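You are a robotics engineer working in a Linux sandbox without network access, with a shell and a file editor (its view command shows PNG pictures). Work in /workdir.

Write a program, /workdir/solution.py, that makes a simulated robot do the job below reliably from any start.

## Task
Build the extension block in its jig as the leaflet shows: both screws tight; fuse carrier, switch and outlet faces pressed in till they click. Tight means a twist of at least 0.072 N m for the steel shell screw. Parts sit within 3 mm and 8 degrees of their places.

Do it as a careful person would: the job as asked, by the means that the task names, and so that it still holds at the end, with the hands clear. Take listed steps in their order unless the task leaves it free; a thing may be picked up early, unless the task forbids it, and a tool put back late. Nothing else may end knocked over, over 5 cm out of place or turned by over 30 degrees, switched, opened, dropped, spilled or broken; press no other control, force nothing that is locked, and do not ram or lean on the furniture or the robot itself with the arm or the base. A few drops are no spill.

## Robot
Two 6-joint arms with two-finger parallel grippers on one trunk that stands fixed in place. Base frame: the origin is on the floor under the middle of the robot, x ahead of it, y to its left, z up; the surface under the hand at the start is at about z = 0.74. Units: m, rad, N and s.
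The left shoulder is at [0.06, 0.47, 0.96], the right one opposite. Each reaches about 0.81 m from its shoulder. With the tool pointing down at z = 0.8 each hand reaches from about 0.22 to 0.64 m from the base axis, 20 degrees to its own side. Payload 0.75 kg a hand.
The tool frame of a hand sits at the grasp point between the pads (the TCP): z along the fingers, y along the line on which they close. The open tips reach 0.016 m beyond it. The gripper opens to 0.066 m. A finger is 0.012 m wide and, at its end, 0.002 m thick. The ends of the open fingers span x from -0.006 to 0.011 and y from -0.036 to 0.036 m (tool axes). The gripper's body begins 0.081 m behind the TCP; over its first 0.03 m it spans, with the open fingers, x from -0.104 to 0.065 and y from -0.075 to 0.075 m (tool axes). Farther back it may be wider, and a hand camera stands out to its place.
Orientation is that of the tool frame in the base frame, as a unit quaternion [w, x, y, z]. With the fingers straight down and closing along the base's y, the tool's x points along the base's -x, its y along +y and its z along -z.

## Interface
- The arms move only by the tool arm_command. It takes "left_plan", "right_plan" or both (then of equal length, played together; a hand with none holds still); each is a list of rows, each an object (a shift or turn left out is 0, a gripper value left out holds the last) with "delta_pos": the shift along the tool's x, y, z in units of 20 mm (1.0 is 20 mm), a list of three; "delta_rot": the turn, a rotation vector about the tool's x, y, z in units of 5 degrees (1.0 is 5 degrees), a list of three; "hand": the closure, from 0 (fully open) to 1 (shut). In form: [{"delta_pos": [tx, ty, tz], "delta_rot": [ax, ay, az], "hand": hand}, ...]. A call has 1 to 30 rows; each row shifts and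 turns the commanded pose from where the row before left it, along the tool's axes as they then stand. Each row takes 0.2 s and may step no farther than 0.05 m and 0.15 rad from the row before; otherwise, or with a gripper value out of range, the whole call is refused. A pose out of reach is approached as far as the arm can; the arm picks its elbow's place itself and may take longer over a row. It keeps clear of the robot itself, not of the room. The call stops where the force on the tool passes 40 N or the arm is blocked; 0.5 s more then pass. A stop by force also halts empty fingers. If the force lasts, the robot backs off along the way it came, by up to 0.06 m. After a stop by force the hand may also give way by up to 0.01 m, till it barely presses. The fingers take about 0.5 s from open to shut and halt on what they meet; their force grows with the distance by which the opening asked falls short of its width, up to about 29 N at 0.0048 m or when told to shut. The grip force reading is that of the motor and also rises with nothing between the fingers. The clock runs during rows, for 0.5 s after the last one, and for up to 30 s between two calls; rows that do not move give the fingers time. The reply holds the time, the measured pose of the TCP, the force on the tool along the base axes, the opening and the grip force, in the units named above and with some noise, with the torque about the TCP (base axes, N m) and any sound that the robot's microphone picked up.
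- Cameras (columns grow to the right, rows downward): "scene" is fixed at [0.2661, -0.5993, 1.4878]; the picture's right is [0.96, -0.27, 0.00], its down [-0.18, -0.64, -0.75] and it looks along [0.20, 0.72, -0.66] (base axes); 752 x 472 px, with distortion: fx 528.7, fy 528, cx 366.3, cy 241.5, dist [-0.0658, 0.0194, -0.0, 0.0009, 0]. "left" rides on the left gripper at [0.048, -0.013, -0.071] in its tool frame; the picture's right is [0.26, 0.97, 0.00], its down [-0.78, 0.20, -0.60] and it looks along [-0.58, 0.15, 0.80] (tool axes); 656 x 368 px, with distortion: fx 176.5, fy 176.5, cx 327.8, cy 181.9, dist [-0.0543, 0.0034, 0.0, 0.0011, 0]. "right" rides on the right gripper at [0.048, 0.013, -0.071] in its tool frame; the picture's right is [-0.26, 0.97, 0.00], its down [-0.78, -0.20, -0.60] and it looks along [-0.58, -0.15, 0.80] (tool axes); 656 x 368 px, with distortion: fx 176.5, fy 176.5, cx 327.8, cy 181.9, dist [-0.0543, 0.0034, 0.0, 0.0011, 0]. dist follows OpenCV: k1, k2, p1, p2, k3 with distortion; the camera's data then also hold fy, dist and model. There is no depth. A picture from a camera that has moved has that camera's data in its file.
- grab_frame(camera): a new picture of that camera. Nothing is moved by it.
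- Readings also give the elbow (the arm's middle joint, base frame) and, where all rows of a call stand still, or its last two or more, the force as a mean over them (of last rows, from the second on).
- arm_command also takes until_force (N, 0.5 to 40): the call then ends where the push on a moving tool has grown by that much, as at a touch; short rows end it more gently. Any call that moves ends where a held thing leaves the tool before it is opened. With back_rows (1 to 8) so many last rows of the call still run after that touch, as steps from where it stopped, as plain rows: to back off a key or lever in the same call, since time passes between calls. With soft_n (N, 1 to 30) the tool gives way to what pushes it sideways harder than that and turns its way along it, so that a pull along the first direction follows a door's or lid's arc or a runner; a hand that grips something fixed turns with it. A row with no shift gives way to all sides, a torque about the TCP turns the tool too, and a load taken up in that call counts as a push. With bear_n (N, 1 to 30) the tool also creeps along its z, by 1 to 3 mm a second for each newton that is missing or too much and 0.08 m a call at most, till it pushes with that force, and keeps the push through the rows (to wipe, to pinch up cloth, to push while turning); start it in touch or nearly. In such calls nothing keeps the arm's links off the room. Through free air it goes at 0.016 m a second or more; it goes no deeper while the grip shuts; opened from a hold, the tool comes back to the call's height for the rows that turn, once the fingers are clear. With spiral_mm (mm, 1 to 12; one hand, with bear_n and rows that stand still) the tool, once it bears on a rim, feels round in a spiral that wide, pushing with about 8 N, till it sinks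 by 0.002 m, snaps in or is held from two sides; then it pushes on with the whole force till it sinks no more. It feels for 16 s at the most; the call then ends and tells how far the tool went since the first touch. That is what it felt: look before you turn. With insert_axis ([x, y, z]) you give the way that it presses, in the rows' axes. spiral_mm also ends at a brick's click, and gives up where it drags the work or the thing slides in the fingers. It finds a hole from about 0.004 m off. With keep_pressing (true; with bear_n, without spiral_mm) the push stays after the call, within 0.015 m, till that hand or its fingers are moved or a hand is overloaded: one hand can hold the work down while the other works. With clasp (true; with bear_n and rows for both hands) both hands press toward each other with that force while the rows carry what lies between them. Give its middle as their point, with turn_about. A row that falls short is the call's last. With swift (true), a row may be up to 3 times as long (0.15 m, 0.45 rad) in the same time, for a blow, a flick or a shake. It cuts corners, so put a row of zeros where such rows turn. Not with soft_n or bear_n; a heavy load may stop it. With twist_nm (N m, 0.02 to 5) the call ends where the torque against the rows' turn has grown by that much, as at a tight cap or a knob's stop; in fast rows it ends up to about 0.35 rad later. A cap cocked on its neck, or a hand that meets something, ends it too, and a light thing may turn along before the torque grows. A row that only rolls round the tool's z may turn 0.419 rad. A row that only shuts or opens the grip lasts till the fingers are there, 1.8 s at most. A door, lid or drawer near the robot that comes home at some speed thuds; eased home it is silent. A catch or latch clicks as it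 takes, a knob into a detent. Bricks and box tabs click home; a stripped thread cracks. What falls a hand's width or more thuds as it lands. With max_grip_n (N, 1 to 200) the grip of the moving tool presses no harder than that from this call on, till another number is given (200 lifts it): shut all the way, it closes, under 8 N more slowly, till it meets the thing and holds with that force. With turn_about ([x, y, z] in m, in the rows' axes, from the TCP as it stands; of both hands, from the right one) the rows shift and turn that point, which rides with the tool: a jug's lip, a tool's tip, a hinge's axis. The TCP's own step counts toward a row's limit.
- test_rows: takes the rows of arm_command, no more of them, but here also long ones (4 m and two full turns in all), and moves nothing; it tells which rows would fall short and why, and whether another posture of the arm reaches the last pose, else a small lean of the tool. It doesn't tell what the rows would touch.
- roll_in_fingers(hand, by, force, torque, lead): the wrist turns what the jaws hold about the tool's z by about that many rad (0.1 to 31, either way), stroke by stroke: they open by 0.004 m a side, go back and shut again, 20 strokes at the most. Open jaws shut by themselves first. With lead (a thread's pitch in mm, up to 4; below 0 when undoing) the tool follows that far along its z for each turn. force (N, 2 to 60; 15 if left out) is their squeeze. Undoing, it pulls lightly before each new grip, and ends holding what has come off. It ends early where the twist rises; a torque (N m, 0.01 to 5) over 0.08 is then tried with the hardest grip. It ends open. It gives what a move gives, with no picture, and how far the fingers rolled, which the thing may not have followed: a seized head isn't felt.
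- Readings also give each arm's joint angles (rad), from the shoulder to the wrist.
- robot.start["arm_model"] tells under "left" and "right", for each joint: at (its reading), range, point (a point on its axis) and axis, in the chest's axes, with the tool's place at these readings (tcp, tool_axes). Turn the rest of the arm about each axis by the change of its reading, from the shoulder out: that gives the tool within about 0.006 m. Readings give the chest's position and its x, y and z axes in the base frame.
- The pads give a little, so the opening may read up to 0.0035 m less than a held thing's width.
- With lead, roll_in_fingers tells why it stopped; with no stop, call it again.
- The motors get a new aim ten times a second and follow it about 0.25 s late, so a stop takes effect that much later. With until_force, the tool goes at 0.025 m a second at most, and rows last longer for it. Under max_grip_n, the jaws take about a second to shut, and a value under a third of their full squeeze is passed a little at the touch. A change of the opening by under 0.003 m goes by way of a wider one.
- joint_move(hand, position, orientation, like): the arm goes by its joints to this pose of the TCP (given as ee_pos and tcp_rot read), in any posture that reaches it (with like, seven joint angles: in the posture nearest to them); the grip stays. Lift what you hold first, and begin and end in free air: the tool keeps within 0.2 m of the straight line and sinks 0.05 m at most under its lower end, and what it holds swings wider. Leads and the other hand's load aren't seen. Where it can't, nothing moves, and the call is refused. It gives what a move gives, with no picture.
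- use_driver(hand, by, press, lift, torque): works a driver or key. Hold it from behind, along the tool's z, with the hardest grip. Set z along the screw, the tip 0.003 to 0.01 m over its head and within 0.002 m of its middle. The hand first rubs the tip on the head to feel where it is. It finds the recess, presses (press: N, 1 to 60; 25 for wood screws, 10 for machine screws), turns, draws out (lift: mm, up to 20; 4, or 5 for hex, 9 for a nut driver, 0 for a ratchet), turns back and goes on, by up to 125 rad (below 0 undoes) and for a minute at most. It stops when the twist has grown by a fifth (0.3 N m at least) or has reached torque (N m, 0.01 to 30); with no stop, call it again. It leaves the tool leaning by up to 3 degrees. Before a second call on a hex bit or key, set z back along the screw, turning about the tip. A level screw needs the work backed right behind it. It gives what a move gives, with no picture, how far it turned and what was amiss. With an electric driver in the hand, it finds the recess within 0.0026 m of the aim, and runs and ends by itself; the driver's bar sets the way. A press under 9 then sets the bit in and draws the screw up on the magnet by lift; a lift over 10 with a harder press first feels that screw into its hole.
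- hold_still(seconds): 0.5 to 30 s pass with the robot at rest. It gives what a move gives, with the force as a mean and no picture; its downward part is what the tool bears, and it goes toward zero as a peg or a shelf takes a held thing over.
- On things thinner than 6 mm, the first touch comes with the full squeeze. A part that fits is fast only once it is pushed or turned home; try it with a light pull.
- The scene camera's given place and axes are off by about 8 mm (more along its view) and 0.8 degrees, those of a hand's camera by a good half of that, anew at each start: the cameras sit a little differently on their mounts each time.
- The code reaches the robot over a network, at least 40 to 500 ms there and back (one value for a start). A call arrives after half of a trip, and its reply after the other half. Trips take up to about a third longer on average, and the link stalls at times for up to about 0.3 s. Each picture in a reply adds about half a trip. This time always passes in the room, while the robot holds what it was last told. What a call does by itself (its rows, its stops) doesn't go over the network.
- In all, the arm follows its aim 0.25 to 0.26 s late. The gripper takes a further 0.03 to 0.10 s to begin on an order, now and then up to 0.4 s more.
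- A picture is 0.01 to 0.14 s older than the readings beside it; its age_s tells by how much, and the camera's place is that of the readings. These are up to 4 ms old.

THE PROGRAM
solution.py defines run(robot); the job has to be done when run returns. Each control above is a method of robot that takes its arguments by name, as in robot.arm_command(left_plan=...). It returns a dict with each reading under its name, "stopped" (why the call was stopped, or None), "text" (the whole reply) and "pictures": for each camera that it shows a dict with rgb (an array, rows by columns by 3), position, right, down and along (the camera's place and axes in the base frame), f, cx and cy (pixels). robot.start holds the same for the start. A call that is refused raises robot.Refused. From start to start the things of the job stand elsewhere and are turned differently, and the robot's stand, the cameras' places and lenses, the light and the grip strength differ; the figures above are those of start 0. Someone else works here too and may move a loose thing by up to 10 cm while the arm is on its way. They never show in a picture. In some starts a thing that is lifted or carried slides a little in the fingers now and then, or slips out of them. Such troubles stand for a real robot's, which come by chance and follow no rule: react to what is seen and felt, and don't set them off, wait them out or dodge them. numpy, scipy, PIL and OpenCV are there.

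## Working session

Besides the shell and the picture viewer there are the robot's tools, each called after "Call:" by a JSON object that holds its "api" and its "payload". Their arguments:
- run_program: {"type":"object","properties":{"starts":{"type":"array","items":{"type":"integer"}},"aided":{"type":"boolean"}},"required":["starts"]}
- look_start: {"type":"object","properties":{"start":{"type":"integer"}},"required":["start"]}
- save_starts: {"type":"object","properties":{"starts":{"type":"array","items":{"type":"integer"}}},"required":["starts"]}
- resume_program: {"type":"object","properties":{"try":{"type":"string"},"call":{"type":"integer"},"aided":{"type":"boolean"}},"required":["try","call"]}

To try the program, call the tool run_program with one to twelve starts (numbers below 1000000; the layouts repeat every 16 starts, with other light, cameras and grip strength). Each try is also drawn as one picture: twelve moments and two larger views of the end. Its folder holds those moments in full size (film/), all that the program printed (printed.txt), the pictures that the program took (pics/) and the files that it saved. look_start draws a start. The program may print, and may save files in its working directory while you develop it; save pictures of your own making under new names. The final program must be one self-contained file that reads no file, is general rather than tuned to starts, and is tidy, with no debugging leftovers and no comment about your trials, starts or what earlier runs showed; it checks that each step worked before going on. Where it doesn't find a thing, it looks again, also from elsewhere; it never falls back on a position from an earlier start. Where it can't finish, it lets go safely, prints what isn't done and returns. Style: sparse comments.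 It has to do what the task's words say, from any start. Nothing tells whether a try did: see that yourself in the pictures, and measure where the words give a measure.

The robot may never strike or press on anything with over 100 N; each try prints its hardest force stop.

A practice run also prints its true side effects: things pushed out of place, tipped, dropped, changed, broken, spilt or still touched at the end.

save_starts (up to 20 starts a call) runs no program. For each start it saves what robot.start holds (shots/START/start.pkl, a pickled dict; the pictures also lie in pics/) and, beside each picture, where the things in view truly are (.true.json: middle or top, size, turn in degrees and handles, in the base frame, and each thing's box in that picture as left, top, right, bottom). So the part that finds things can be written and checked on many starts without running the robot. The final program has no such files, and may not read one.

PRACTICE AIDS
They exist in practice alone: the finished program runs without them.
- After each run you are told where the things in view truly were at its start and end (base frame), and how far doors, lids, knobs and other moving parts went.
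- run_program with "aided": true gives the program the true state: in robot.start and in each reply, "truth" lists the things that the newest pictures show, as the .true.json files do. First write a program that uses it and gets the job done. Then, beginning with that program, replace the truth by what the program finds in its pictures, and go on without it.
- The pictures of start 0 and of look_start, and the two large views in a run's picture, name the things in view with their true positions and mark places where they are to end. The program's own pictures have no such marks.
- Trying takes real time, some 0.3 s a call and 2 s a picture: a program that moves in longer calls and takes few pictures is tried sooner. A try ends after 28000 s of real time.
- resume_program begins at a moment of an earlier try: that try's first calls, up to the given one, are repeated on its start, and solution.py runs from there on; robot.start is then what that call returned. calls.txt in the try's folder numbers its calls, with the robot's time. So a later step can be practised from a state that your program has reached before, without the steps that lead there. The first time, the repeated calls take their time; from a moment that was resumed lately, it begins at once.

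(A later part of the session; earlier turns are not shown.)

```bash
cd /workdir; cat src/60_handling.py dev/exp4.py dev/aid.py dev/dry.py
```

```text
# ---------------------------------------------------------------- picking up and setting down

SHELL_BLOCKS = (walls(0, 214, 50, 3, 0, RIM) + [box(0, 0, 214, 50, 0, 7)] + [box(x, 0, 10, 10, 0, 27) for x in SCREW_X]
                + [box(a * 94, b * 23.3, 8, 2.4, 0, 20) for a in (-1, 1) for b in (-1, 1)])


def search(kind, starts, views, shifts, spread, axes=np.eye(3), tries=3, blur=1.2):
    """The best fit from the starting poses, each tried at all the shifts."""
    rough = []
    for T in starts:
        match = edge_match(kind.shape, T, views, shifts, blur)
        rough.append((match.max(), shifted(T, shifts[match.argmax()])))
    rough.sort(key=lambda entry: -entry[0])
    return max((fit(kind.shape, T, views, spread, (3, 2, 1.5), axes) for _, T in rough[:tries]), key=lambda r: r.score)


class Handling(Finder):
    def obstacles(self, without=None, sunk=0):
        if not self.parts:
            return super().obstacles()
        return Obstacles(self.furniture(sunk) + [around(self.jig, solid, 'shell') for solid in SHELL_BLOCKS]
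                         + [part.block() for part in self.parts if part is not without and not part.held])

    def ease(self, arm, T, width, obstacles, gaps=(.012, .007)):
        """The cost of having the fingers around a thing at this tool pose, and the opening for it."""
        if T[2, 2] > -.5:
            return None
        q = inverse(arm.side, T)
        if q[2] < .62 or not allowed(q) or abs(q[5]) > 2.8 or q[4] < .4:
            return None
        cost = 3 * max(.8 - q[2], 0) + 4 * (1 + T[2, 2]) + 2 * max(abs(q[5]) - 2.5, 0)
        near = obstacles.near(T[:3, 3], .12)
        shut = near.arm_clearance(arm.side, q, hand_points(width))
        if shut < .001:
            return None
        best = None
        for k, opening in enumerate(np.minimum(width + np.array(gaps), OPEN)):
            points = hand_points(opening)
            room = min(shut, near.distances(apply(T, points)).min())
            if room > .001:
                body = near.distances(apply(T, HAND_POINTS * MM)).min()
                above = near.distances(apply(shifted(T, .015 * Z), points)).min()
                extra = (.4 * k + (max(.005 - min(room, above), 0) / .0025) ** 2 + (max(.015 - body, 0) / .008) ** 2)
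                if best is None or cost + extra < best.cost:
                    best = Record(cost=cost + extra, opening=opening)
        return best

    def pick_options(self, part, T=None, main=False):
        T, obstacles = part.T if T is None else T, self.obstacles(part, 3)
        found, slant = [], (-.5 if T[2, 2] < .98 else -.75 if part.kind is not SCREW else -.95)
        if min(norm((T[:3, 3] - shoulder)[:2]) for shoulder in SHOULDER.values()) > .6:
            slant = -.5
        for twin in part.kind.twins[:max(1, len(part.kind.twins) // 2)]:
            for grip in part.kind.grips:
                if (T @ twin @ grip.T)[2, 2] > slant or main and not (grip.main and grip.T[2, 2] < -.6):
                    continue
                for arm in self.arms.values():
                    easy = self.ease(arm, T @ twin @ grip.T, grip.width, obstacles)
                    if easy:
                        found.append(Record(arm=arm, G=twin @ grip.T, width=grip.width, opening=easy.opening,
                                            pick_cost=easy.cost, cost=easy.cost + .12 * grip.shallow))
        return sorted(found, key=lambda option: option.cost)

    def put_cost(self, option, T, obstacles):
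        easy = self.ease(option.arm, T @ option.G, option.width, obstacles, (.007,))
        return easy.cost if easy else np.inf

    def plan_seating(self, part, seat, T=None):
        """The best grip that serves both where the part lies and at its seat."""
        obstacles, best = self.obstacles(part), None
        for option in self.pick_options(part, T, True):
            if best and option.cost > best.cost:
                break
            for twin in part.kind.twins:
                cost = option.cost + 2 * self.put_cost(option, self.jig @ seat @ twin, obstacles)
                if cost < (best.cost if best else np.inf):
                    best = Record(**{**vars(option), 'cost': cost, 'goal': seat @ twin})
        return best

    def rests(self, part, R, keep_off):
        """Free places where the part can lie turned by R (jig frame), with their costs."""
        kind, obstacles = part.kind, self.obstacles(part, 20)
        skin = (kind.skin - kind.middle) @ R.T
        found = []
        for x, y in itertools.product(range(-460, 461, 20), range(-270, -69, 20)):
            spot = np.array([x, y, 0]) * MM
            on_board = inside_board(spot) > .03 and inside_board(spot + skin).min() > -.01
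            bench = apply(inv(self.home) @ self.jig, spot + skin)
            if not on_board and (inside_board(spot + skin).max() > -.015 or bench[:, 1].min() < BENCH_FRONT):
                continue
            spot[2] = -skin[:, 2].min() - (0 if on_board else BOARD_THICKNESS * MM)
            points = apply(self.jig, spot + skin)
            if not on_board and keep_off(points):
                continue
            room = obstacles.near(points.mean(0), .15).distances(points).min()
            if room > .008:
                cost = (max(.02 - room, 0) / .01) ** 2 + .6 * (not on_board) + 2 * norm(spot[:2] - [0, -.11])
                found.append((cost, pose(R, spot - R @ kind.middle)))
        return sorted(found, key=lambda entry: entry[0])

    def plan_rest(self, part, keep_off=lambda points: False, seat=None):
        """A grip and a free place to set the part down at, upright or a quarter turn nearer to that."""
        options, obstacles, plans = self.pick_options(part)[:60], self.obstacles(part, 3), []
        tips = [np.eye(3)] if part.T[2, 2] > -.5 else [rot(axis * s * np.pi / 2) for axis in (X, Y) for s in (1, -1)]
        for tip, yaw in itertools.product(tips, np.arange(0, 360, 30) * DEG):
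            best = Record(cost=np.inf)
            for cost, T in self.rests(part, rot(Z * yaw) @ tip, keep_off)[:40:2]:
                for option in options:
                    if cost + option.cost > best.cost - .3:
                        break
                    total = cost + option.cost + self.put_cost(option, self.jig @ T, obstacles)
                    if total < best.cost:
                        best = Record(**{**vars(option), 'cost': total, 'goal': T})
            if best.cost < np.inf:
                best.cost += .3 * abs(np.sin(yaw))
                plans.append(best)
        plans.sort(key=lambda plan: plan.cost)
        if seat is not None and len(tips) == 1:
            for plan in plans[:6]:
                after = self.plan_seating(part, seat, self.jig @ plan.goal)
                plan.cost += after.cost if after else 20
            plans = sorted(plans[:6], key=lambda plan: plan.cost)
        return plans[0] if plans else None

    def lower(self, arm, T, **options):
        """Comes down on a tool pose from above, correcting on the way."""
        arm.move(shifted(T, .014 * Z), step=.009, **options)
        arm.trim()
        arm.move(shifted(T, .006 * Z), step=.003)
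        arm.trim()
        return arm.move(T, step=.002)

    def rise(self, arm, height):
        arm.goal = arm.q
        T = arm.T
        return arm.play(arm.line(shifted(T, .012 * Z), step=.004)
                        + list(arm.sweep(inverse(arm.side, shifted(T, .012 * Z)), arm.raised(arm.q, T[2, 3] + height))))

    def look_at(self, arm, T, opening):
        """A picture from a little behind a grip's tool pose."""
        q = arm.raised(inverse(arm.side, T @ at(z=-30)), T[2, 3] + .04)
        self.go(arm, q, max(opening, .04), .015)
        return arm.look()

    def refit(self, part, view):
        others = [other for other in self.parts if other is not part and norm(other.centre - part.centre) < .15]
        flat = np.abs(part.T[2, :3]).max() > .995
        spread = (3, 3, .5, .5, .5, 5) if flat else (2, 2, 1.5, 4, 4, 4)
        starts = [nudged(part.T, np.r_[0, 0, 0, 0, 0, turn * DEG], part.centre) for turn in (0, -8, 8)]
        found = search(part.kind, starts, [view], lattice((6, 6, 0), 1), spread)
        note('refit', part.kind.name, found.score, (gap(part.T, found.T) * 1e3).round(1))  #D
        picture(view, [(part.kind.shape, found.T)], 'refit')  #D
        part.T = found.T

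    def see_held(self, part, arm, view, G):
        """How the part sits in the fingers."""
        T = view.tool @ inv(G)
        axes, pivot = view.tool[:3, :3], apply(view.tool, [.0034, 0, .01])
        starts = [nudged(T, np.r_[0, 0, 0, axes[:, 1] * turn * DEG], pivot) for turn in (0, -6, 6)]
        found = search(part.kind, starts, [view], lattice((4, 1, 3), .7) @ axes.T, (2, 1, 1, .7, 2, 1), axes)
        note('held', part.kind.name, found.score, (gap(inv(G), inv(view.tool) @ found.T) * 1e3).round(1))  #D
        part.T = found.T
        return inv(found.T) @ view.tool

    def pick(self, part, planner, plan=None):
        plan = plan or planner()
        for _ in range(3):
            if plan is None:
                raise Trouble(f'no way to grip the {part.kind.name}')
            arm, T = plan.arm, part.T @ plan.G
            self.refit(part, self.look_at(arm, T, plan.opening))
            easy = self.ease(arm, part.T @ plan.G, plan.width, self.obstacles(part, 3))
            if easy and easy.cost < plan.pick_cost + .7:
                plan.opening = easy.opening
                break
            plan = planner()
            if plan and plan.arm is arm:
                break
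        T = part.T @ plan.G
        note('pick', part.kind.name, arm.side, 'cost', plan.cost, 'tilt', np.arccos(-T[2, 2]) / DEG, 'q', inverse(arm.side, T))  #D
        if norm(inverse(arm.side, T) - arm.goal) > .5:
            self.look_at(arm, T, plan.opening)
        self.lower(arm, T, opening=plan.opening)
        note('  at', (gap(T, arm.T) * 1e3).round(1))  #D
        arm.stay(5, opening=0)
        G = inv(part.T) @ arm.T
        G = G @ at(y=inv(G)[1] @ np.r_[part.kind.middle, 1] / MM)
        part.held, arm.load, arm.opening = True, apply(inv(G), part.kind.skin), plan.width
        note('  width', arm.width * 1e3, (gap(T, arm.T) * 1e3).round(1))  #D
        self.rise(arm, .03)
        view = arm.look()
        plan.G = self.see_held(part, arm, view, G)
        picture(view, [(part.kind.shape, part.T)], 'held')  #D
        return plan

    def let_go(self, part, arm, G):
        part.T, part.held, arm.load = arm.T @ inv(G), False, None
        arm.goal = arm.q
        arm.stay(4, opening=min(arm.opening + .008, OPEN))
        self.rise(arm, .04)

    def set_down(self, part, plan):
        arm, T = plan.arm, self.jig @ plan.goal
        self.go(arm, arm.raised(inverse(arm.side, T @ plan.G), (T @ plan.G)[2, 3] + .03), margin=.012)
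        self.lower(arm, shifted(T @ plan.G, -.001 * Z))
        note('set down', part.kind.name, plan.goal[:3, 3] * 1e3, (gap(T @ plan.G, arm.T) * 1e3).round(1))  #D
        self.let_go(part, arm, plan.G)
        part.T = shifted(T, gap(T, part.T)[:3] * [1, 1, 0])


from lib import *
#AID
RNG=np.random.default_rng(1)
class Lab(Board):
    def hover(self,part,plan,height=.008):
        arm=plan.arm; k=part.kind; T=shifted(self.jig@plan.goal,Z*(k.depth+height))@plan.G
        self.go(arm,arm.raised(inverse(arm.side,T),T[2,3]+.02),margin=.012); arm.move(T,step=.005)
        return self.see(part,plan,'hover')
    def see(self,part,plan,tag):
        arm=plan.arm; view=arm.look(); plan.G=self.see_held(part,arm,view,plan.G)
        up=[p for p in self.parts if p.kind is UPPER and p.seat is not None]
        if up: sh=UPPER.shape; f=fit(sh,up[0].T,[masked(view,solids_of([p for p in self.parts if p is not up[0]]))],(1.5,1.5,.7,.3,.3,.4),(4,3,2,1.5)); J=f.T@inv(UPPER.seats[0])
        else: sh=LOWER; f=fit(LOWER,self.jig,[masked(view,solids_of(self.parts))],(1.5,1.5,.7,.3,.3,.4),(4,3,2,1.5),polar=True); J=f.T
        picture(view,[(part.kind.shape,part.T),(sh,f.T)],tag)
        note(tag,'shell',f.score,int(f.count),(gap(self.jig,J)*1e3).round(1),'part in seat',(gap(np.eye(4),inv(J@plan.goal)@part.T)*1e3).round(1))
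        return J@plan.goal
    def where(self,plan,seat): return gap(np.eye(4),inv(seat)@plan.arm.T@inv(plan.G))*1e3
    def peck(self,part,plan,seat):
        arm,d=plan.arm,part.kind.depth; P=lambda z:shifted(seat,Z*z)@plan.G
        arm.move(P(d+.005),step=.002); arm.trim(); arm.move(P(d+.002),step=.0015); arm.trim(); self.pre=self.where(plan,seat)
        arm.move(P(max(d-.006,0)),step=.0015)
    def corner(self,part,plan,seat,tilt=7*DEG):
        arm,k=plan.arm,part.kind; d=k.depth
        s=np.sign(apply(inv(seat),SHOULDER[arm.side])*[1,1,0]); half={STRIP:(48,1),SWITCH:(10,13),FUSE:(6,14),SLEEVE:(7,9),FACE:(12.5,16.5),SCREW:(1.5,1.5),UPPER:(94,25)}[k]
        if k is SLEEVE: s[0]=-1*np.sign(1)
        c=s*np.r_[half,0]*MM; turn=np.array([-s[1],s[0],0])*tilt; back=-s*.0018
        if k is STRIP: turn*=[1.7,.4,0]; back*=[0,.5,0]
        if k is UPPER: turn*=[-.8,0,0]; c*=[0,-1,0]; back*=[0,1,0]
        if k is SCREW: turn*=1.3; back*=.4
        P=lambda share,b,z:seat@nudged(np.eye(4),np.r_[back*b+Z*(d+z),turn*share],c)@plan.G
        F=seat[:3,:3]@(s*[k not in(STRIP,UPPER),1,0])*1.2
        arm.move(P(1,1,.007),step=.004); arm.trim(); arm.move(P(1,1,.002),step=.0015); arm.trim(); self.pre=gap(P(1,1,.002),arm.T)*1e3
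        arm.move(P(1,1,-.0025),step=.0015); a=gap(P(1,0,0),arm.T)*1e3
        path=arm.line(P(1,0,-.003),step=.0008); arm.play(path+path[-1:],force=F); b=gap(P(1,0,0),arm.T)*1e3
        path=[inverse(arm.side,P(1-t,0,-.003-.001*t)) for t in np.linspace(.125,1,8)]; arm.play(path,force=F); c2=gap(P(0,0,0),arm.T)*1e3
        arm.move(P(0,0,-min(d,.007)),step=.001,force=F*.4); note('      corner',a[:3].round(1),b[:3].round(1),c2[:3].round(1))
    def scrub(self,part,plan,seat):
        arm,d=plan.arm,part.kind.depth; P=lambda z:shifted(seat,Z*z)@plan.G
        arm.move(P(d+.005),step=.002); arm.trim(); arm.move(P(d+.002),step=.0015); arm.trim(); self.pre=self.where(plan,seat)
        arm.move(P(d-.003),step=.0015); q=arm.goal; rad=unit((arm.T[:3,3]-SHOULDER[arm.side])*[1,1,0]); tan=np.cross(Z,rad); tr=[]
        for f in (0,.4,-.4,.8,-.8,1.2,-1.2):
            w=self.where(plan,seat); tr.append(w[:3].round(1).tolist())
            if w[2]<d*1e3-1.8: break
            arm.play([q+np.array([0,0,0,0,a,0])*.012 for a in(.5,1,1,0,-1,-1,0,1,1,0,-1,-1,-.5,0)],force=tan*f)
        note('      scrub',*tr); arm.move(P(max(d-.006,0)),step=.0015)
    def spiral(self,part,plan,seat):
        arm,d=plan.arm,part.kind.depth; P=lambda z:shifted(seat,Z*z)@plan.G
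        arm.move(P(d+.005),step=.002); arm.trim(); arm.move(P(d+.001),step=.0015); self.pre=self.where(plan,seat)
        arm.send([arm.aim]*10,bear_n=8,spiral_mm=3,insert_axis=(-arm.T[2,:3]).tolist()); self.resync=True
    def back_up(self,part,plan,seat):
        arm=plan.arm
        if getattr(self,'resync',0):
            self.resync=0
            for _ in range(8):
                if self.where(plan,seat)[2]>part.kind.depth*1e3+3: break
                arm.send([shifted(arm.aim,Z*.004*k) for k in(1,2)])
            T=shifted(arm.read_pose,Z*.012); v=rotvec(T); arm.read(arm.robot.joint_move(hand=arm.side,position=T[:3,3].tolist(),orientation=np.r_[np.cos(norm(v)/2),unit(v)*np.sin(norm(v)/2)].tolist())); arm.aim=T; arm.goal=arm.q; arm.lag*=0
        else: arm.goal=arm.q; T=arm.T; arm.move(shifted(T,Z*(part.kind.depth+.008-self.where(plan,seat)[2]*MM)),step=.003)
    def trial(self,name,part,plan,seat,off):
        t=DEV.robot.now; aim=seat@at(*off); getattr(self,name)(part,plan,aim); w=self.where(plan,seat); ok=w[2]<part.kind.depth*1e3-2.7
        note('TRIAL',part.kind.name,name,np.round(off,1),'OK' if ok else 'no','pre',self.pre.round(1),'end',w.round(1),f'{DEV.robot.now-t:.0f}s'); return ok
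    def seat_part(self,kind,seat,trials):
        loose=[p for p in self.parts if p.kind is kind and p.seat is None]
        plans=[(self.plan_seating(p,seat),p) for p in loose]; plan,part=min(plans,key=lambda e:e[0].cost if e[0] else 99)
        for _ in range(2):
            note('plan',kind.name,plan.cost if plan else None)
            if plan and plan.cost<3.5: break
            rest=self.plan_rest(part,seat=seat); note('  rest',rest.cost if rest else None)
            if plan and (not rest or rest.cost>plan.cost*1.5): break
            self.set_down(part,self.pick(part,lambda:self.plan_rest(part,seat=seat),rest)); plan=self.plan_seating(part,seat)
        plan=self.pick(part,lambda:self.plan_seating(part,seat),plan); arm=plan.arm
        S=self.hover(part,plan); note('q',arm.q,'tilt',np.arccos(-arm.T[2,2])/DEG); ok=False
        for k,name in enumerate(trials+['peck','corner','scrub']*3):
            off=RNG.uniform(-1,1,2) if 0<k<len(trials) else np.zeros(2)
            ok=self.trial(name,part,plan,S,off)
            if k==0 or (ok and k>=len(trials)): self.see(part,plan,'in' if ok else 'rim'); note(DEV.robot.rel(part))
            if ok and k>=len(trials): break
            self.back_up(part,plan,S)
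            if k%3==2 or name=='spiral': S=self.see(part,plan,'again')
        if not ok: raise Trouble('not in')
        if kind is not SCREW: arm.move(S@plan.G,step=.0015)
        for f in (3,6,10,15,20,25)[:6 if kind in(FUSE,SWITCH,FACE) else 2]:
            arm.stay(2,force=-Z*f); note('  press',f,self.where(plan,S).round(1),arm.reply[arm.side+'_ft_force'])
            if 'click' in arm.heard: break
        arm.goal=arm.q; arm.stay(2)
        if kind is SCREW:
            note(DEV.robot.rel(part)); arm.stay(3,opening=.017); arm.goal=arm.q; T=arm.T; arm.move(shifted(T,Z*.03)); arm.load=None; part.held=False; part.seat=seat
            v=arm.look(); part.T=S.copy(); t=min(DEV.robot.get('steel shell screw'),key=lambda t:norm(t['centre']-part.centre)); part.T[2,3]=t['foot_top_z'][0]+self.jig[2,3]-.752; note('released',DEV.robot.rel(part)); picture(v,[(kind.shape,part.T)],'screw')
            R=min([self.jig[:3,:3]@downward(a) for a in(0,np.pi)],key=lambda R:abs(inverse(arm.side,pose(R,T[:3,3]))[5])); T=pose(R,apply(part.T,[0,0,.017])-R@[0,0,.016]); note('q',inverse(arm.side,T))
            self.go(arm,inverse(arm.side,shifted(T,Z*.02)),.02,.01); self.lower(arm,T); note('at',gap(T,arm.T)*1e3)
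            for by in (3,6,12,25):
                r=arm.robot.roll_in_fingers(hand=arm.side,by=by,force=15,torque=.08,lead=1.); arm.read(r); note('rolled',by,(gap(T,arm.T)*1e3).round(1),DEV.robot.rel(part))
            arm.send([shifted(arm.aim,Z*.005*k) for k in range(1,8)]); T=shifted(arm.read_pose,Z*.012); v=rotvec(T); arm.read(arm.robot.joint_move(hand=arm.side,position=T[:3,3].tolist(),orientation=np.r_[np.cos(norm(v)/2),unit(v)*np.sin(norm(v)/2)].tolist())); arm.aim=T; arm.goal=arm.q
        else: self.let_go(part,arm,plan.G); part.T=self.jig@plan.goal; part.seat=seat
        v=arm.look(); picture(v,[(kind.shape,part.T)],'done'); note('done',kind.name,DEV.robot.rel(part))
def run(robot):
    from rec import Rec
    robot=Truth(Rec(robot)); S=Lab(robot); sid=start_id(robot)
    try:
        S.scan(); S.parts=robot.parts(S.jig,S.views); S.bring_near()
        note('board',robot.get('extension block work board'),robot.get('lower block'),S.jig[:3,3])
        for kind in STRIP,SWITCH,FUSE,SLEEVE,UPPER,SCREW,FACE:
            for n,seat in enumerate(kind.seats):
                trials=['peck','corner','corner','scrub','scrub','spiral'] if kind in(STRIP,SLEEVE) else ['peck','corner','scrub'] if kind in(SWITCH,FUSE) else []
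                S.seat_part(kind,seat,trials)
    except Exception: note(traceback.format_exc())
import sys,time,pickle,traceback,os; sys.path.insert(0,'/workdir/dev')
np.set_printoptions(precision=3,suppress=True,linewidth=250)
NAMES={'grey cord sleeve':SLEEVE,'upper block shell':UPPER,'brass contact strip':STRIP,'blue fuse carrier':FUSE,'black mains switch':SWITCH,'steel shell screw':SCREW,'pink outlet face':FACE}
DEV=Record(f=None,robot=None,n=0)
def note(*a):
    if DEV.f is None: DEV.f=open('log.txt','w')
    print(f'[{getattr(DEV.robot,"n",0)} {getattr(DEV.robot,"now",0):.0f}s c{time.process_time():.0f}]',*[round(float(x),2) if isinstance(x,(float,np.floating)) else x for x in a],file=DEV.f,flush=True)
def picture(v,items,tag):
    os.makedirs('dbg',exist_ok=True); w=copy.copy(v); w.cache={}; w.arm=None; w.rgb=None; w.mask=cv2.imencode('.png',v.mask.astype(np.uint8))[1]; w.side=v.arm.side; w.call=getattr(v,'call',DEV.robot.last)
    names={id(k.shape):n for n,k in NAMES.items()}; names[id(LOWER)]='lower'
    pickle.dump((vars(w),[(names.get(id(s)),T) for s,T in items]),open(f'dbg/{w.call:04d}_{tag}.pkl','wb'))
def start_id(robot):
    return min(range(16),key=lambda s:norm(np.array(pickle.load(open(f'/workdir/shots/{s}/start.pkl','rb'))['left_ee_pos'])-robot.start['left_ee_pos']))
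class Truth:
    def __init__(s,robot): s.r=robot; s.start=robot.start; s.Refused=robot.Refused; s.things=[]; s.n=0; s.now=0; s.last=0; s.add(robot.start); DEV.robot=s
    def add(s,r):
        new=r.get('truth') or []; s.now=r.get('time',s.now); s.new=new
        s.things=[t for t in s.things if not any(n['name']==t['name'] and (norm(np.subtract(n['centre'],t['centre']))<.02 or not any(w in t['name'] for w in('face','screw','strip','eye'))) for n in new)]+list(new)
    def __getattr__(s,name):
        def call(**kw):
            r=getattr(s.r,name)(**kw); s.n+=1; s.add(r)
            if name=='grab_frame': s.last=s.n
            tail=r['text'].split('chest axes')[-1].split('\n')[1:] if name!='grab_frame' else []
            if r.get('stopped') or tail: note('   >>',name,r.get('stopped') or '',' '.join(tail)[:400])
            return r
        return call
    def get(s,name): return [t for t in s.things if name in t['name']]
    def jig(s):
        t=s.get('extension block work board')[0]; return at(t['centre'][0]*1e3,t['centre'][1]*1e3,752,t['yaw']*DEG)@at(0,45)
    def rel(s,part):
        "true place of a part relative to the lower shell"
        lo=s.get('lower block shell')[0]; J=at(lo['centre'][0]*1e3,lo['centre'][1]*1e3,752,lo['yaw']*DEG)
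        c=[t for t in s.things if NAMES.get(t['name']) is part.kind]; t=min(c,key=lambda t:norm(t['centre']-part.centre))
        return f"true {(apply(inv(J),t['centre'])*1e3).round(0)} yaw {t['yaw']-lo['yaw']:.0f} tilt {t['tilt']} z {t['foot_top_z']}"
    def parts(s,jig,views):
        G=jig@inv(s.jig()); out=[]
        for t in s.things:
            if t['name'] in NAMES:
                k=NAMES[t['name']]; c=apply(G,t['centre']); R=G[:3,:3]@rot(Z*t['yaw']*DEG)
                if t['tilt']<3: T=pose(R,c-R@k.middle)
                else:
                    Rs=[rot(level(a*DEG)*t['tilt']*DEG)@R for a in range(0,360,15)] if t['tilt']<70 else [rot(Z*a*DEG)@rot(ax*t['tilt']*DEG) for a in range(0,360,15) for ax in ([Y] if k is SCREW else [X,Y,-X] if k is SLEEVE else [X,Y])]
                    vs=sorted([v for v in views if v.sees(c)],key=lambda v:norm(v.T[:3,3]-c))[:5]
                    T=search(k,[pose(Q,c-Q@k.middle) for Q in Rs],vs,lattice((1,1,1),1),(1.5,1.5,1.5,8,8,8),tries=6).T
                out.append(Part(k,T)); note(t['name'],t['centre'],t['tilt'],np.arccos(np.clip(T[2,2],-1,1))/DEG)
        return out
import os; os.environ['OMP_NUM_THREADS']='1'
import sys; sys.path.insert(0,'/workdir'); sys.path.insert(0,'/workdir/dev')
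import solution, pickle, numpy as np
from solution import *
from scipy.spatial.transform import Rotation as Ro
class Fake:
    Refused=KeyError
    def __init__(s,n):
        s.start=pickle.load(open(f'/workdir/shots/{n}/start.pkl','rb')); s.t=0; s.n=0; s.p=0
        import json; s.start['truth']=list({(t['name'],tuple(t['centre'])):t for c in('scene','left','right') for t in json.load(open(f'/workdir/shots/{n}/pics/000_{c}.true.json'))['things']}.values())
        s.T={h:quaternion_pose(s.start[h+'_ee_pos'],s.start[h+'_tcp_rot']) for h in SHOULDER}; s.w={h:.066 for h in SHOULDER}
        s.M={h:inv(s.T[h])@camera_pose(s.start['pictures'][h]) for h in SHOULDER}
    def reply(s):
        r=dict(s.start,pictures={},stopped=None,time=s.t); s.n+=1
        for h,T in s.T.items(): r[h+'_ee_pos']=T[:3,3].tolist(); r[h+'_tcp_rot']=np.roll(Ro.from_matrix(T[:3,:3]).as_quat(),1).tolist(); r[h+'_gripper_width']=s.w[h]
        return r
    def arm_command(s,**k):
        for h in SHOULDER:
            for r in k.get(h+'_plan',[]):
                assert norm(r['delta_pos'])*.02<=.05 and norm(r['delta_rot'])*5*DEG<=.15
                s.T[h]=s.T[h]@pose(rot(np.array(r['delta_rot'])*5*DEG),np.array(r['delta_pos'])*.02); s.t+=.2
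                if 'hand' in r: s.w[h]=.066*(1-r['hand'])
        s.t+=.5; return s.reply()
    def grab_frame(s,camera):
        r=s.reply(); s.p+=1; p=dict(s.start['pictures'][camera])
        if camera!='scene': C=s.T[camera]@s.M[camera]; p.update(position=C[:3,3].tolist(),right=C[:3,0].tolist(),down=C[:3,1].tolist(),along=C[:3,2].tolist())
        r['pictures']={camera:p}; return r
    def joint_move(s,hand,position,orientation): s.T[hand]=quaternion_pose(position,orientation); return s.reply()
    def hold_still(s,seconds): return s.reply()
    def roll_in_fingers(s,**k): return s.reply()
def fake_scan(S):
    t=[t for t in S.arms['left'].robot.start['truth'] if t['name']=='extension block work board'][0]
    S.jig=S.home=at(t['centre'][0]*1e3,t['centre'][1]*1e3,752,t['yaw']*DEG)@at(0,45)
    for a in S.arms.values(): a.view(); S.go(a,inverse(a.side,PARKED[a.side]))
if __name__=='__main__':
    Survey.scan=fake_scan
    os.chdir('/tmp'); f=Fake(int(sys.argv[1])); solution.run(f); print('time',f.t,'calls',f.n,'pics',f.p)
```

```bash
cd /workdir; ls runs | tr '\n' ' '; cat dev/d1.py dev/mkdata.py dev/rec.py dev/dbg.py dev/show.py
```

```text
002_start1 003_start0 004_start14 004_start9 005_start13 005_start14 005_start2 006_start0 006_start14 006_start2 006_start9 007_start0 007_start11 007_start2 007_start3 007_start7 007_start9 008_start0 008_start1 008_start10 008_start11 008_start2 008_start3 008_start5 008_start9 009_start1 009_start10 009_start3 009_start5 010_start14 010_start2 010_start4 010_start5 from dbg import *
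KN={k.name:k for k in KINDS}
def load(run):
    S=pickle.load(open(f'/workdir/dev/data/{run}.pkl','rb')); S.__class__=Finder; S.parts=[]
    for a in S.arms.values(): a.mat_colour=None
    for v in S.views:
        if hasattr(v,'mask'): v.range=(~v.mask)*np.int16(9999); del v.mask
    return S
def err(k,T,U):
    if k is SCREW: a=np.arccos(np.clip(T[:3,2]@U[:3,2],-1,1))
    else: a=min(norm(gap(T@t,U)[3:]) for t in k.twins)
    return norm(apply(T,k.middle)-apply(U,k.middle))*1e3,a/DEG
if __name__=='__main__':
  only=[a for a in sys.argv[1:] if a[0]!='0']
  for run in [a for a in sys.argv[1:] if a[0]=='0']:
    S=load(run); t0=time.process_time(); out=[]
    for k in FACE,FUSE,SWITCH,STRIP,UPPER,SLEEVE,SCREW:
        if only and not any(o in k.name for o in only): S.parts+=[Part(k,T) for n,T in S.true if n==k.name]; continue
        n=len(k.seats); F=S.detect(k,S.views,S.parts,n); S.parts+=[Part(k,f.T) for f in F[:n]]; o=[]
        for i,f in enumerate(F[:n+1]):
            e=min(err(k,f.T,T) for nm,T in S.true if nm==k.name); bad=(e[0]>3 or e[1]>9)!=(i>=n)
            o.append(('|' if i==n else '')+f"{f.worth:.2f}"+(f"!!({e[0]:.0f}mm {e[1]:.0f}d s{f.score:.2f} c{f.colour:.2f} {(apply(inv(S.jig)@f.T,k.middle)*1e3).round().astype(int).tolist()})" if bad else ''))
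        out.append(k.name.split()[-1][:4]+' '+' '.join(o)+(' MISSING' if len(F)<n else ''))
    print(run[2:],f'{time.process_time()-t0:.0f}s','; '.join(out),flush=True)
"calibrated scans + true parts from recorded runs -> data/RUN.pkl"
from dbg import *
import lib
from rec import *
exec(open('aid.py').read()); note=lambda *a:None
def load(run): return pickle.load(open(f'/workdir/dev/data/{run}.pkl','rb'))
def build(run):
    L=calls(run); R=Record(start=unpack(L[0][2])); S=Survey(R); tr=Truth(Record(start=R.start,Refused=None)); n={'left':0,'right':0}
    for name,kw,r in L[1:]:
        if name!='grab_frame':
            for a in S.arms.values(): a.read(r)
            if any(x.get('hand',0)>.05 for k in('left_plan','right_plan') for x in kw.get(k,[])): break
            continue
        if kw['camera']=='scene' or n[kw['camera']]>=8: continue
        r=unpack(r); arm=S.arms[kw['camera']]; first=arm.picture; arm.picture=r['pictures'][arm.side]; tr.add(r)
        if n[arm.side]==0:
            arm.find_camera([first,arm.picture]); v=arm.view(); f=find_mat(v); assert f.score>.5
            S.views.append(v); S.start_from(v,f.T); S.calibrate((6,4,3))
        else: S.views.append(arm.view()); S.calibrate((16,10,6) if n[arm.side]<4 else (8,4))
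        n[arm.side]+=1
        if len(S.views)==16: break
    S.calibrate((4,3,2,1.5)); S.true=[(p.kind.name,p.T) for p in tr.parts(S.jig,S.views)]
    for v in S.views: v.cache={}
    pickle.dump(S,open(f'data/{run}.pkl','wb')); print(run,len(S.views),len(S.true),flush=True)
if __name__=='__main__':
    os.makedirs('data',exist_ok=True)
    for run in sys.argv[1:]:
        try: build(run)
        except Exception as e: print(run,'failed',repr(e))
"""dev: records every call of a run; replays it offline"""
import pickle,os,time,copy,glob,cv2
class Rec:
    def __init__(s,robot):
        s.r=robot; s.start=robot.start; s.Refused=robot.Refused; s.n=0; s.f=open('calls.pkl','wb'); s.put('start',{},robot.start); s.t=time.process_time()
    def put(s,name,kw,r):
        r=dict(r)
        if r.get('pictures'): r['pictures']={k:dict(p,rgb=cv2.imencode('.png',p['rgb'])[1]) for k,p in r['pictures'].items()}
        pickle.dump((name,kw,r),s.f); s.f.flush()
    def __getattr__(s,name):
        def call(**kw):
            r=getattr(s.r,name)(**kw); s.n+=1; s.put(name,kw,r); return r
        return call
    def __reduce__(s): return (str,('robot',))
def calls(run):
    f=open(f'/workdir/runs/{run}/calls.pkl','rb'); out=[]
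    while True:
        try: out.append(pickle.load(f))
        except (EOFError,pickle.UnpicklingError): return out
def unpack(r):
    if r.get('pictures'): r=dict(r,pictures={k:dict(p,rgb=cv2.imdecode(p['rgb'],1)) for k,p in r['pictures'].items()})
    return r
class End(BaseException): pass
class Replay:
    Refused=KeyError
    def __init__(s,run,stop=10**9): s.L=calls(run); s.start=unpack(s.L[0][2]); s.n=0; s.stop=stop
    def __getattr__(s,name):
        if name.startswith('__'): raise AttributeError(name)
        def call(**kw):
            s.n+=1
            if s.n>=min(len(s.L),s.stop): raise End('end')
            if s.L[s.n][0]!=name or set(kw)!=set(s.L[s.n][1]): raise End(f'diverged at {s.n}: {name} vs {s.L[s.n][0]}')
            return unpack(s.L[s.n][2])
        return call
    def __reduce__(s): return (str,('robot',))
import os; os.environ.setdefault('OMP_NUM_THREADS','1')
from lib import *
import pickle, json, glob, time, sys
np.set_printoptions(precision=3,suppress=True,linewidth=200)
def shot(s): return pickle.load(open(f'/workdir/shots/{s}/start.pkl','rb'))
def draw(v,items,size=400,crop=None,pad=14,flip=True,mask=False):
    pts=[]
    for M,T in items:
        e=M.edges(T,v)
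        if len(e.points): pts.append((v.project(apply(T,e.points-e.spans*.22)),v.project(apply(T,e.points+e.spans*.22))))
    h,w=v.rgb.shape[:2]
    if crop is None:
        if pts: a=np.vstack([q[0] for q in pts]); crop=[int(max(0,a[:,0].min()-pad)),int(max(0,a[:,1].min()-pad)),int(min(w,a[:,0].max()+pad)),int(min(h,a[:,1].max()+pad))]
        else: crop=[0,0,w,h]
    im=v.rgb[...,::-1].copy()
    if mask: im[cv2.morphologyEx(v.mask.astype(np.uint8),cv2.MORPH_GRADIENT,np.ones((2,2),np.uint8))>0]=(255,0,255)
    im=im[crop[1]:crop[3],crop[0]:crop[2]]; sc=size/max(im.shape[:2])
    im=(255*np.clip(im/np.percentile(im,99.7),0,1)**0.8).astype(np.uint8)
    im=cv2.resize(im,None,fx=sc,fy=sc,interpolation=cv2.INTER_CUBIC)
    for k,(A,B) in enumerate(pts):
        for a,b in zip(A,B):
            f=lambda u:tuple((((u-crop[:2]+.5)*sc-.5)*16).round().astype(int).tolist())
            cv2.line(im,f(a),f(b),[(0,0,255),(0,255,0),(255,128,0),(0,255,255),(255,0,255)][k%5],1,cv2.LINE_AA,4)
    return im[::-1,::-1].copy() if flip else im
def grid(ims,cols,out='/workdir/v/a.png',labels=None):
    h=max(i.shape[0] for i in ims); w=max(i.shape[1] for i in ims); rows=(len(ims)+cols-1)//cols
    W=np.zeros((rows*h,cols*w,3),np.uint8)
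    for k,i in enumerate(ims):
        W[k//cols*h:k//cols*h+i.shape[0],k%cols*w:k%cols*w+i.shape[1]]=i
        if labels is not None: cv2.putText(W,str(labels[k]),(k%cols*w+3,k//cols*h+14),0,0.5,(0,255,255),1)
    cv2.imwrite(out,W)
from dbg import *
from rec import *
NAMES={'grey cord sleeve':SLEEVE,'upper block shell':UPPER,'brass contact strip':STRIP,'blue fuse carrier':FUSE,'black mains switch':SWITCH,'steel shell screw':SCREW,'pink outlet face':FACE}
LOGS={}
def getview(run,call):
    if run not in LOGS: LOGS[run]=calls(run)
    fs=sorted(glob.glob(f'/workdir/runs/{run}/dbg/{call:04d}_*.pkl')); d,items=pickle.load(open(fs[0],'rb'))
    for f in fs[1:]: items+=pickle.load(open(f,'rb'))[1]
    v=View.__new__(View); v.__dict__.update(d); r=unpack(LOGS[run][call][2]); v.rgb=r['pictures'][d['side']]['rgb']; v.mask=cv2.imdecode(d['mask'],0)>0; v.truth=r.get('truth'); v.tag=fs[0].split('_')[-1][:-4]
    return v,[(LOWER if n=='lower' else NAMES[n].shape,T) for n,T in items if n]
if __name__=='__main__':
    ims=[];lab=[]; plain='-p' in sys.argv; full='-f' in sys.argv; args=[a for a in sys.argv[1:] if a[0]!='-']
    for a in args:
        if '_' in a: run=a; continue
        v,items=getview(run,int(a)); ims.append(draw(v,[] if plain else items,size=740 if full else 490,crop=[0,0,656,368] if full else [230,20,430,230] if v.side=='left' else [226,20,426,230],flip=False)); lab.append(f'{a} {v.tag}')
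    grid(ims,2 if full else 3,labels=lab)
```

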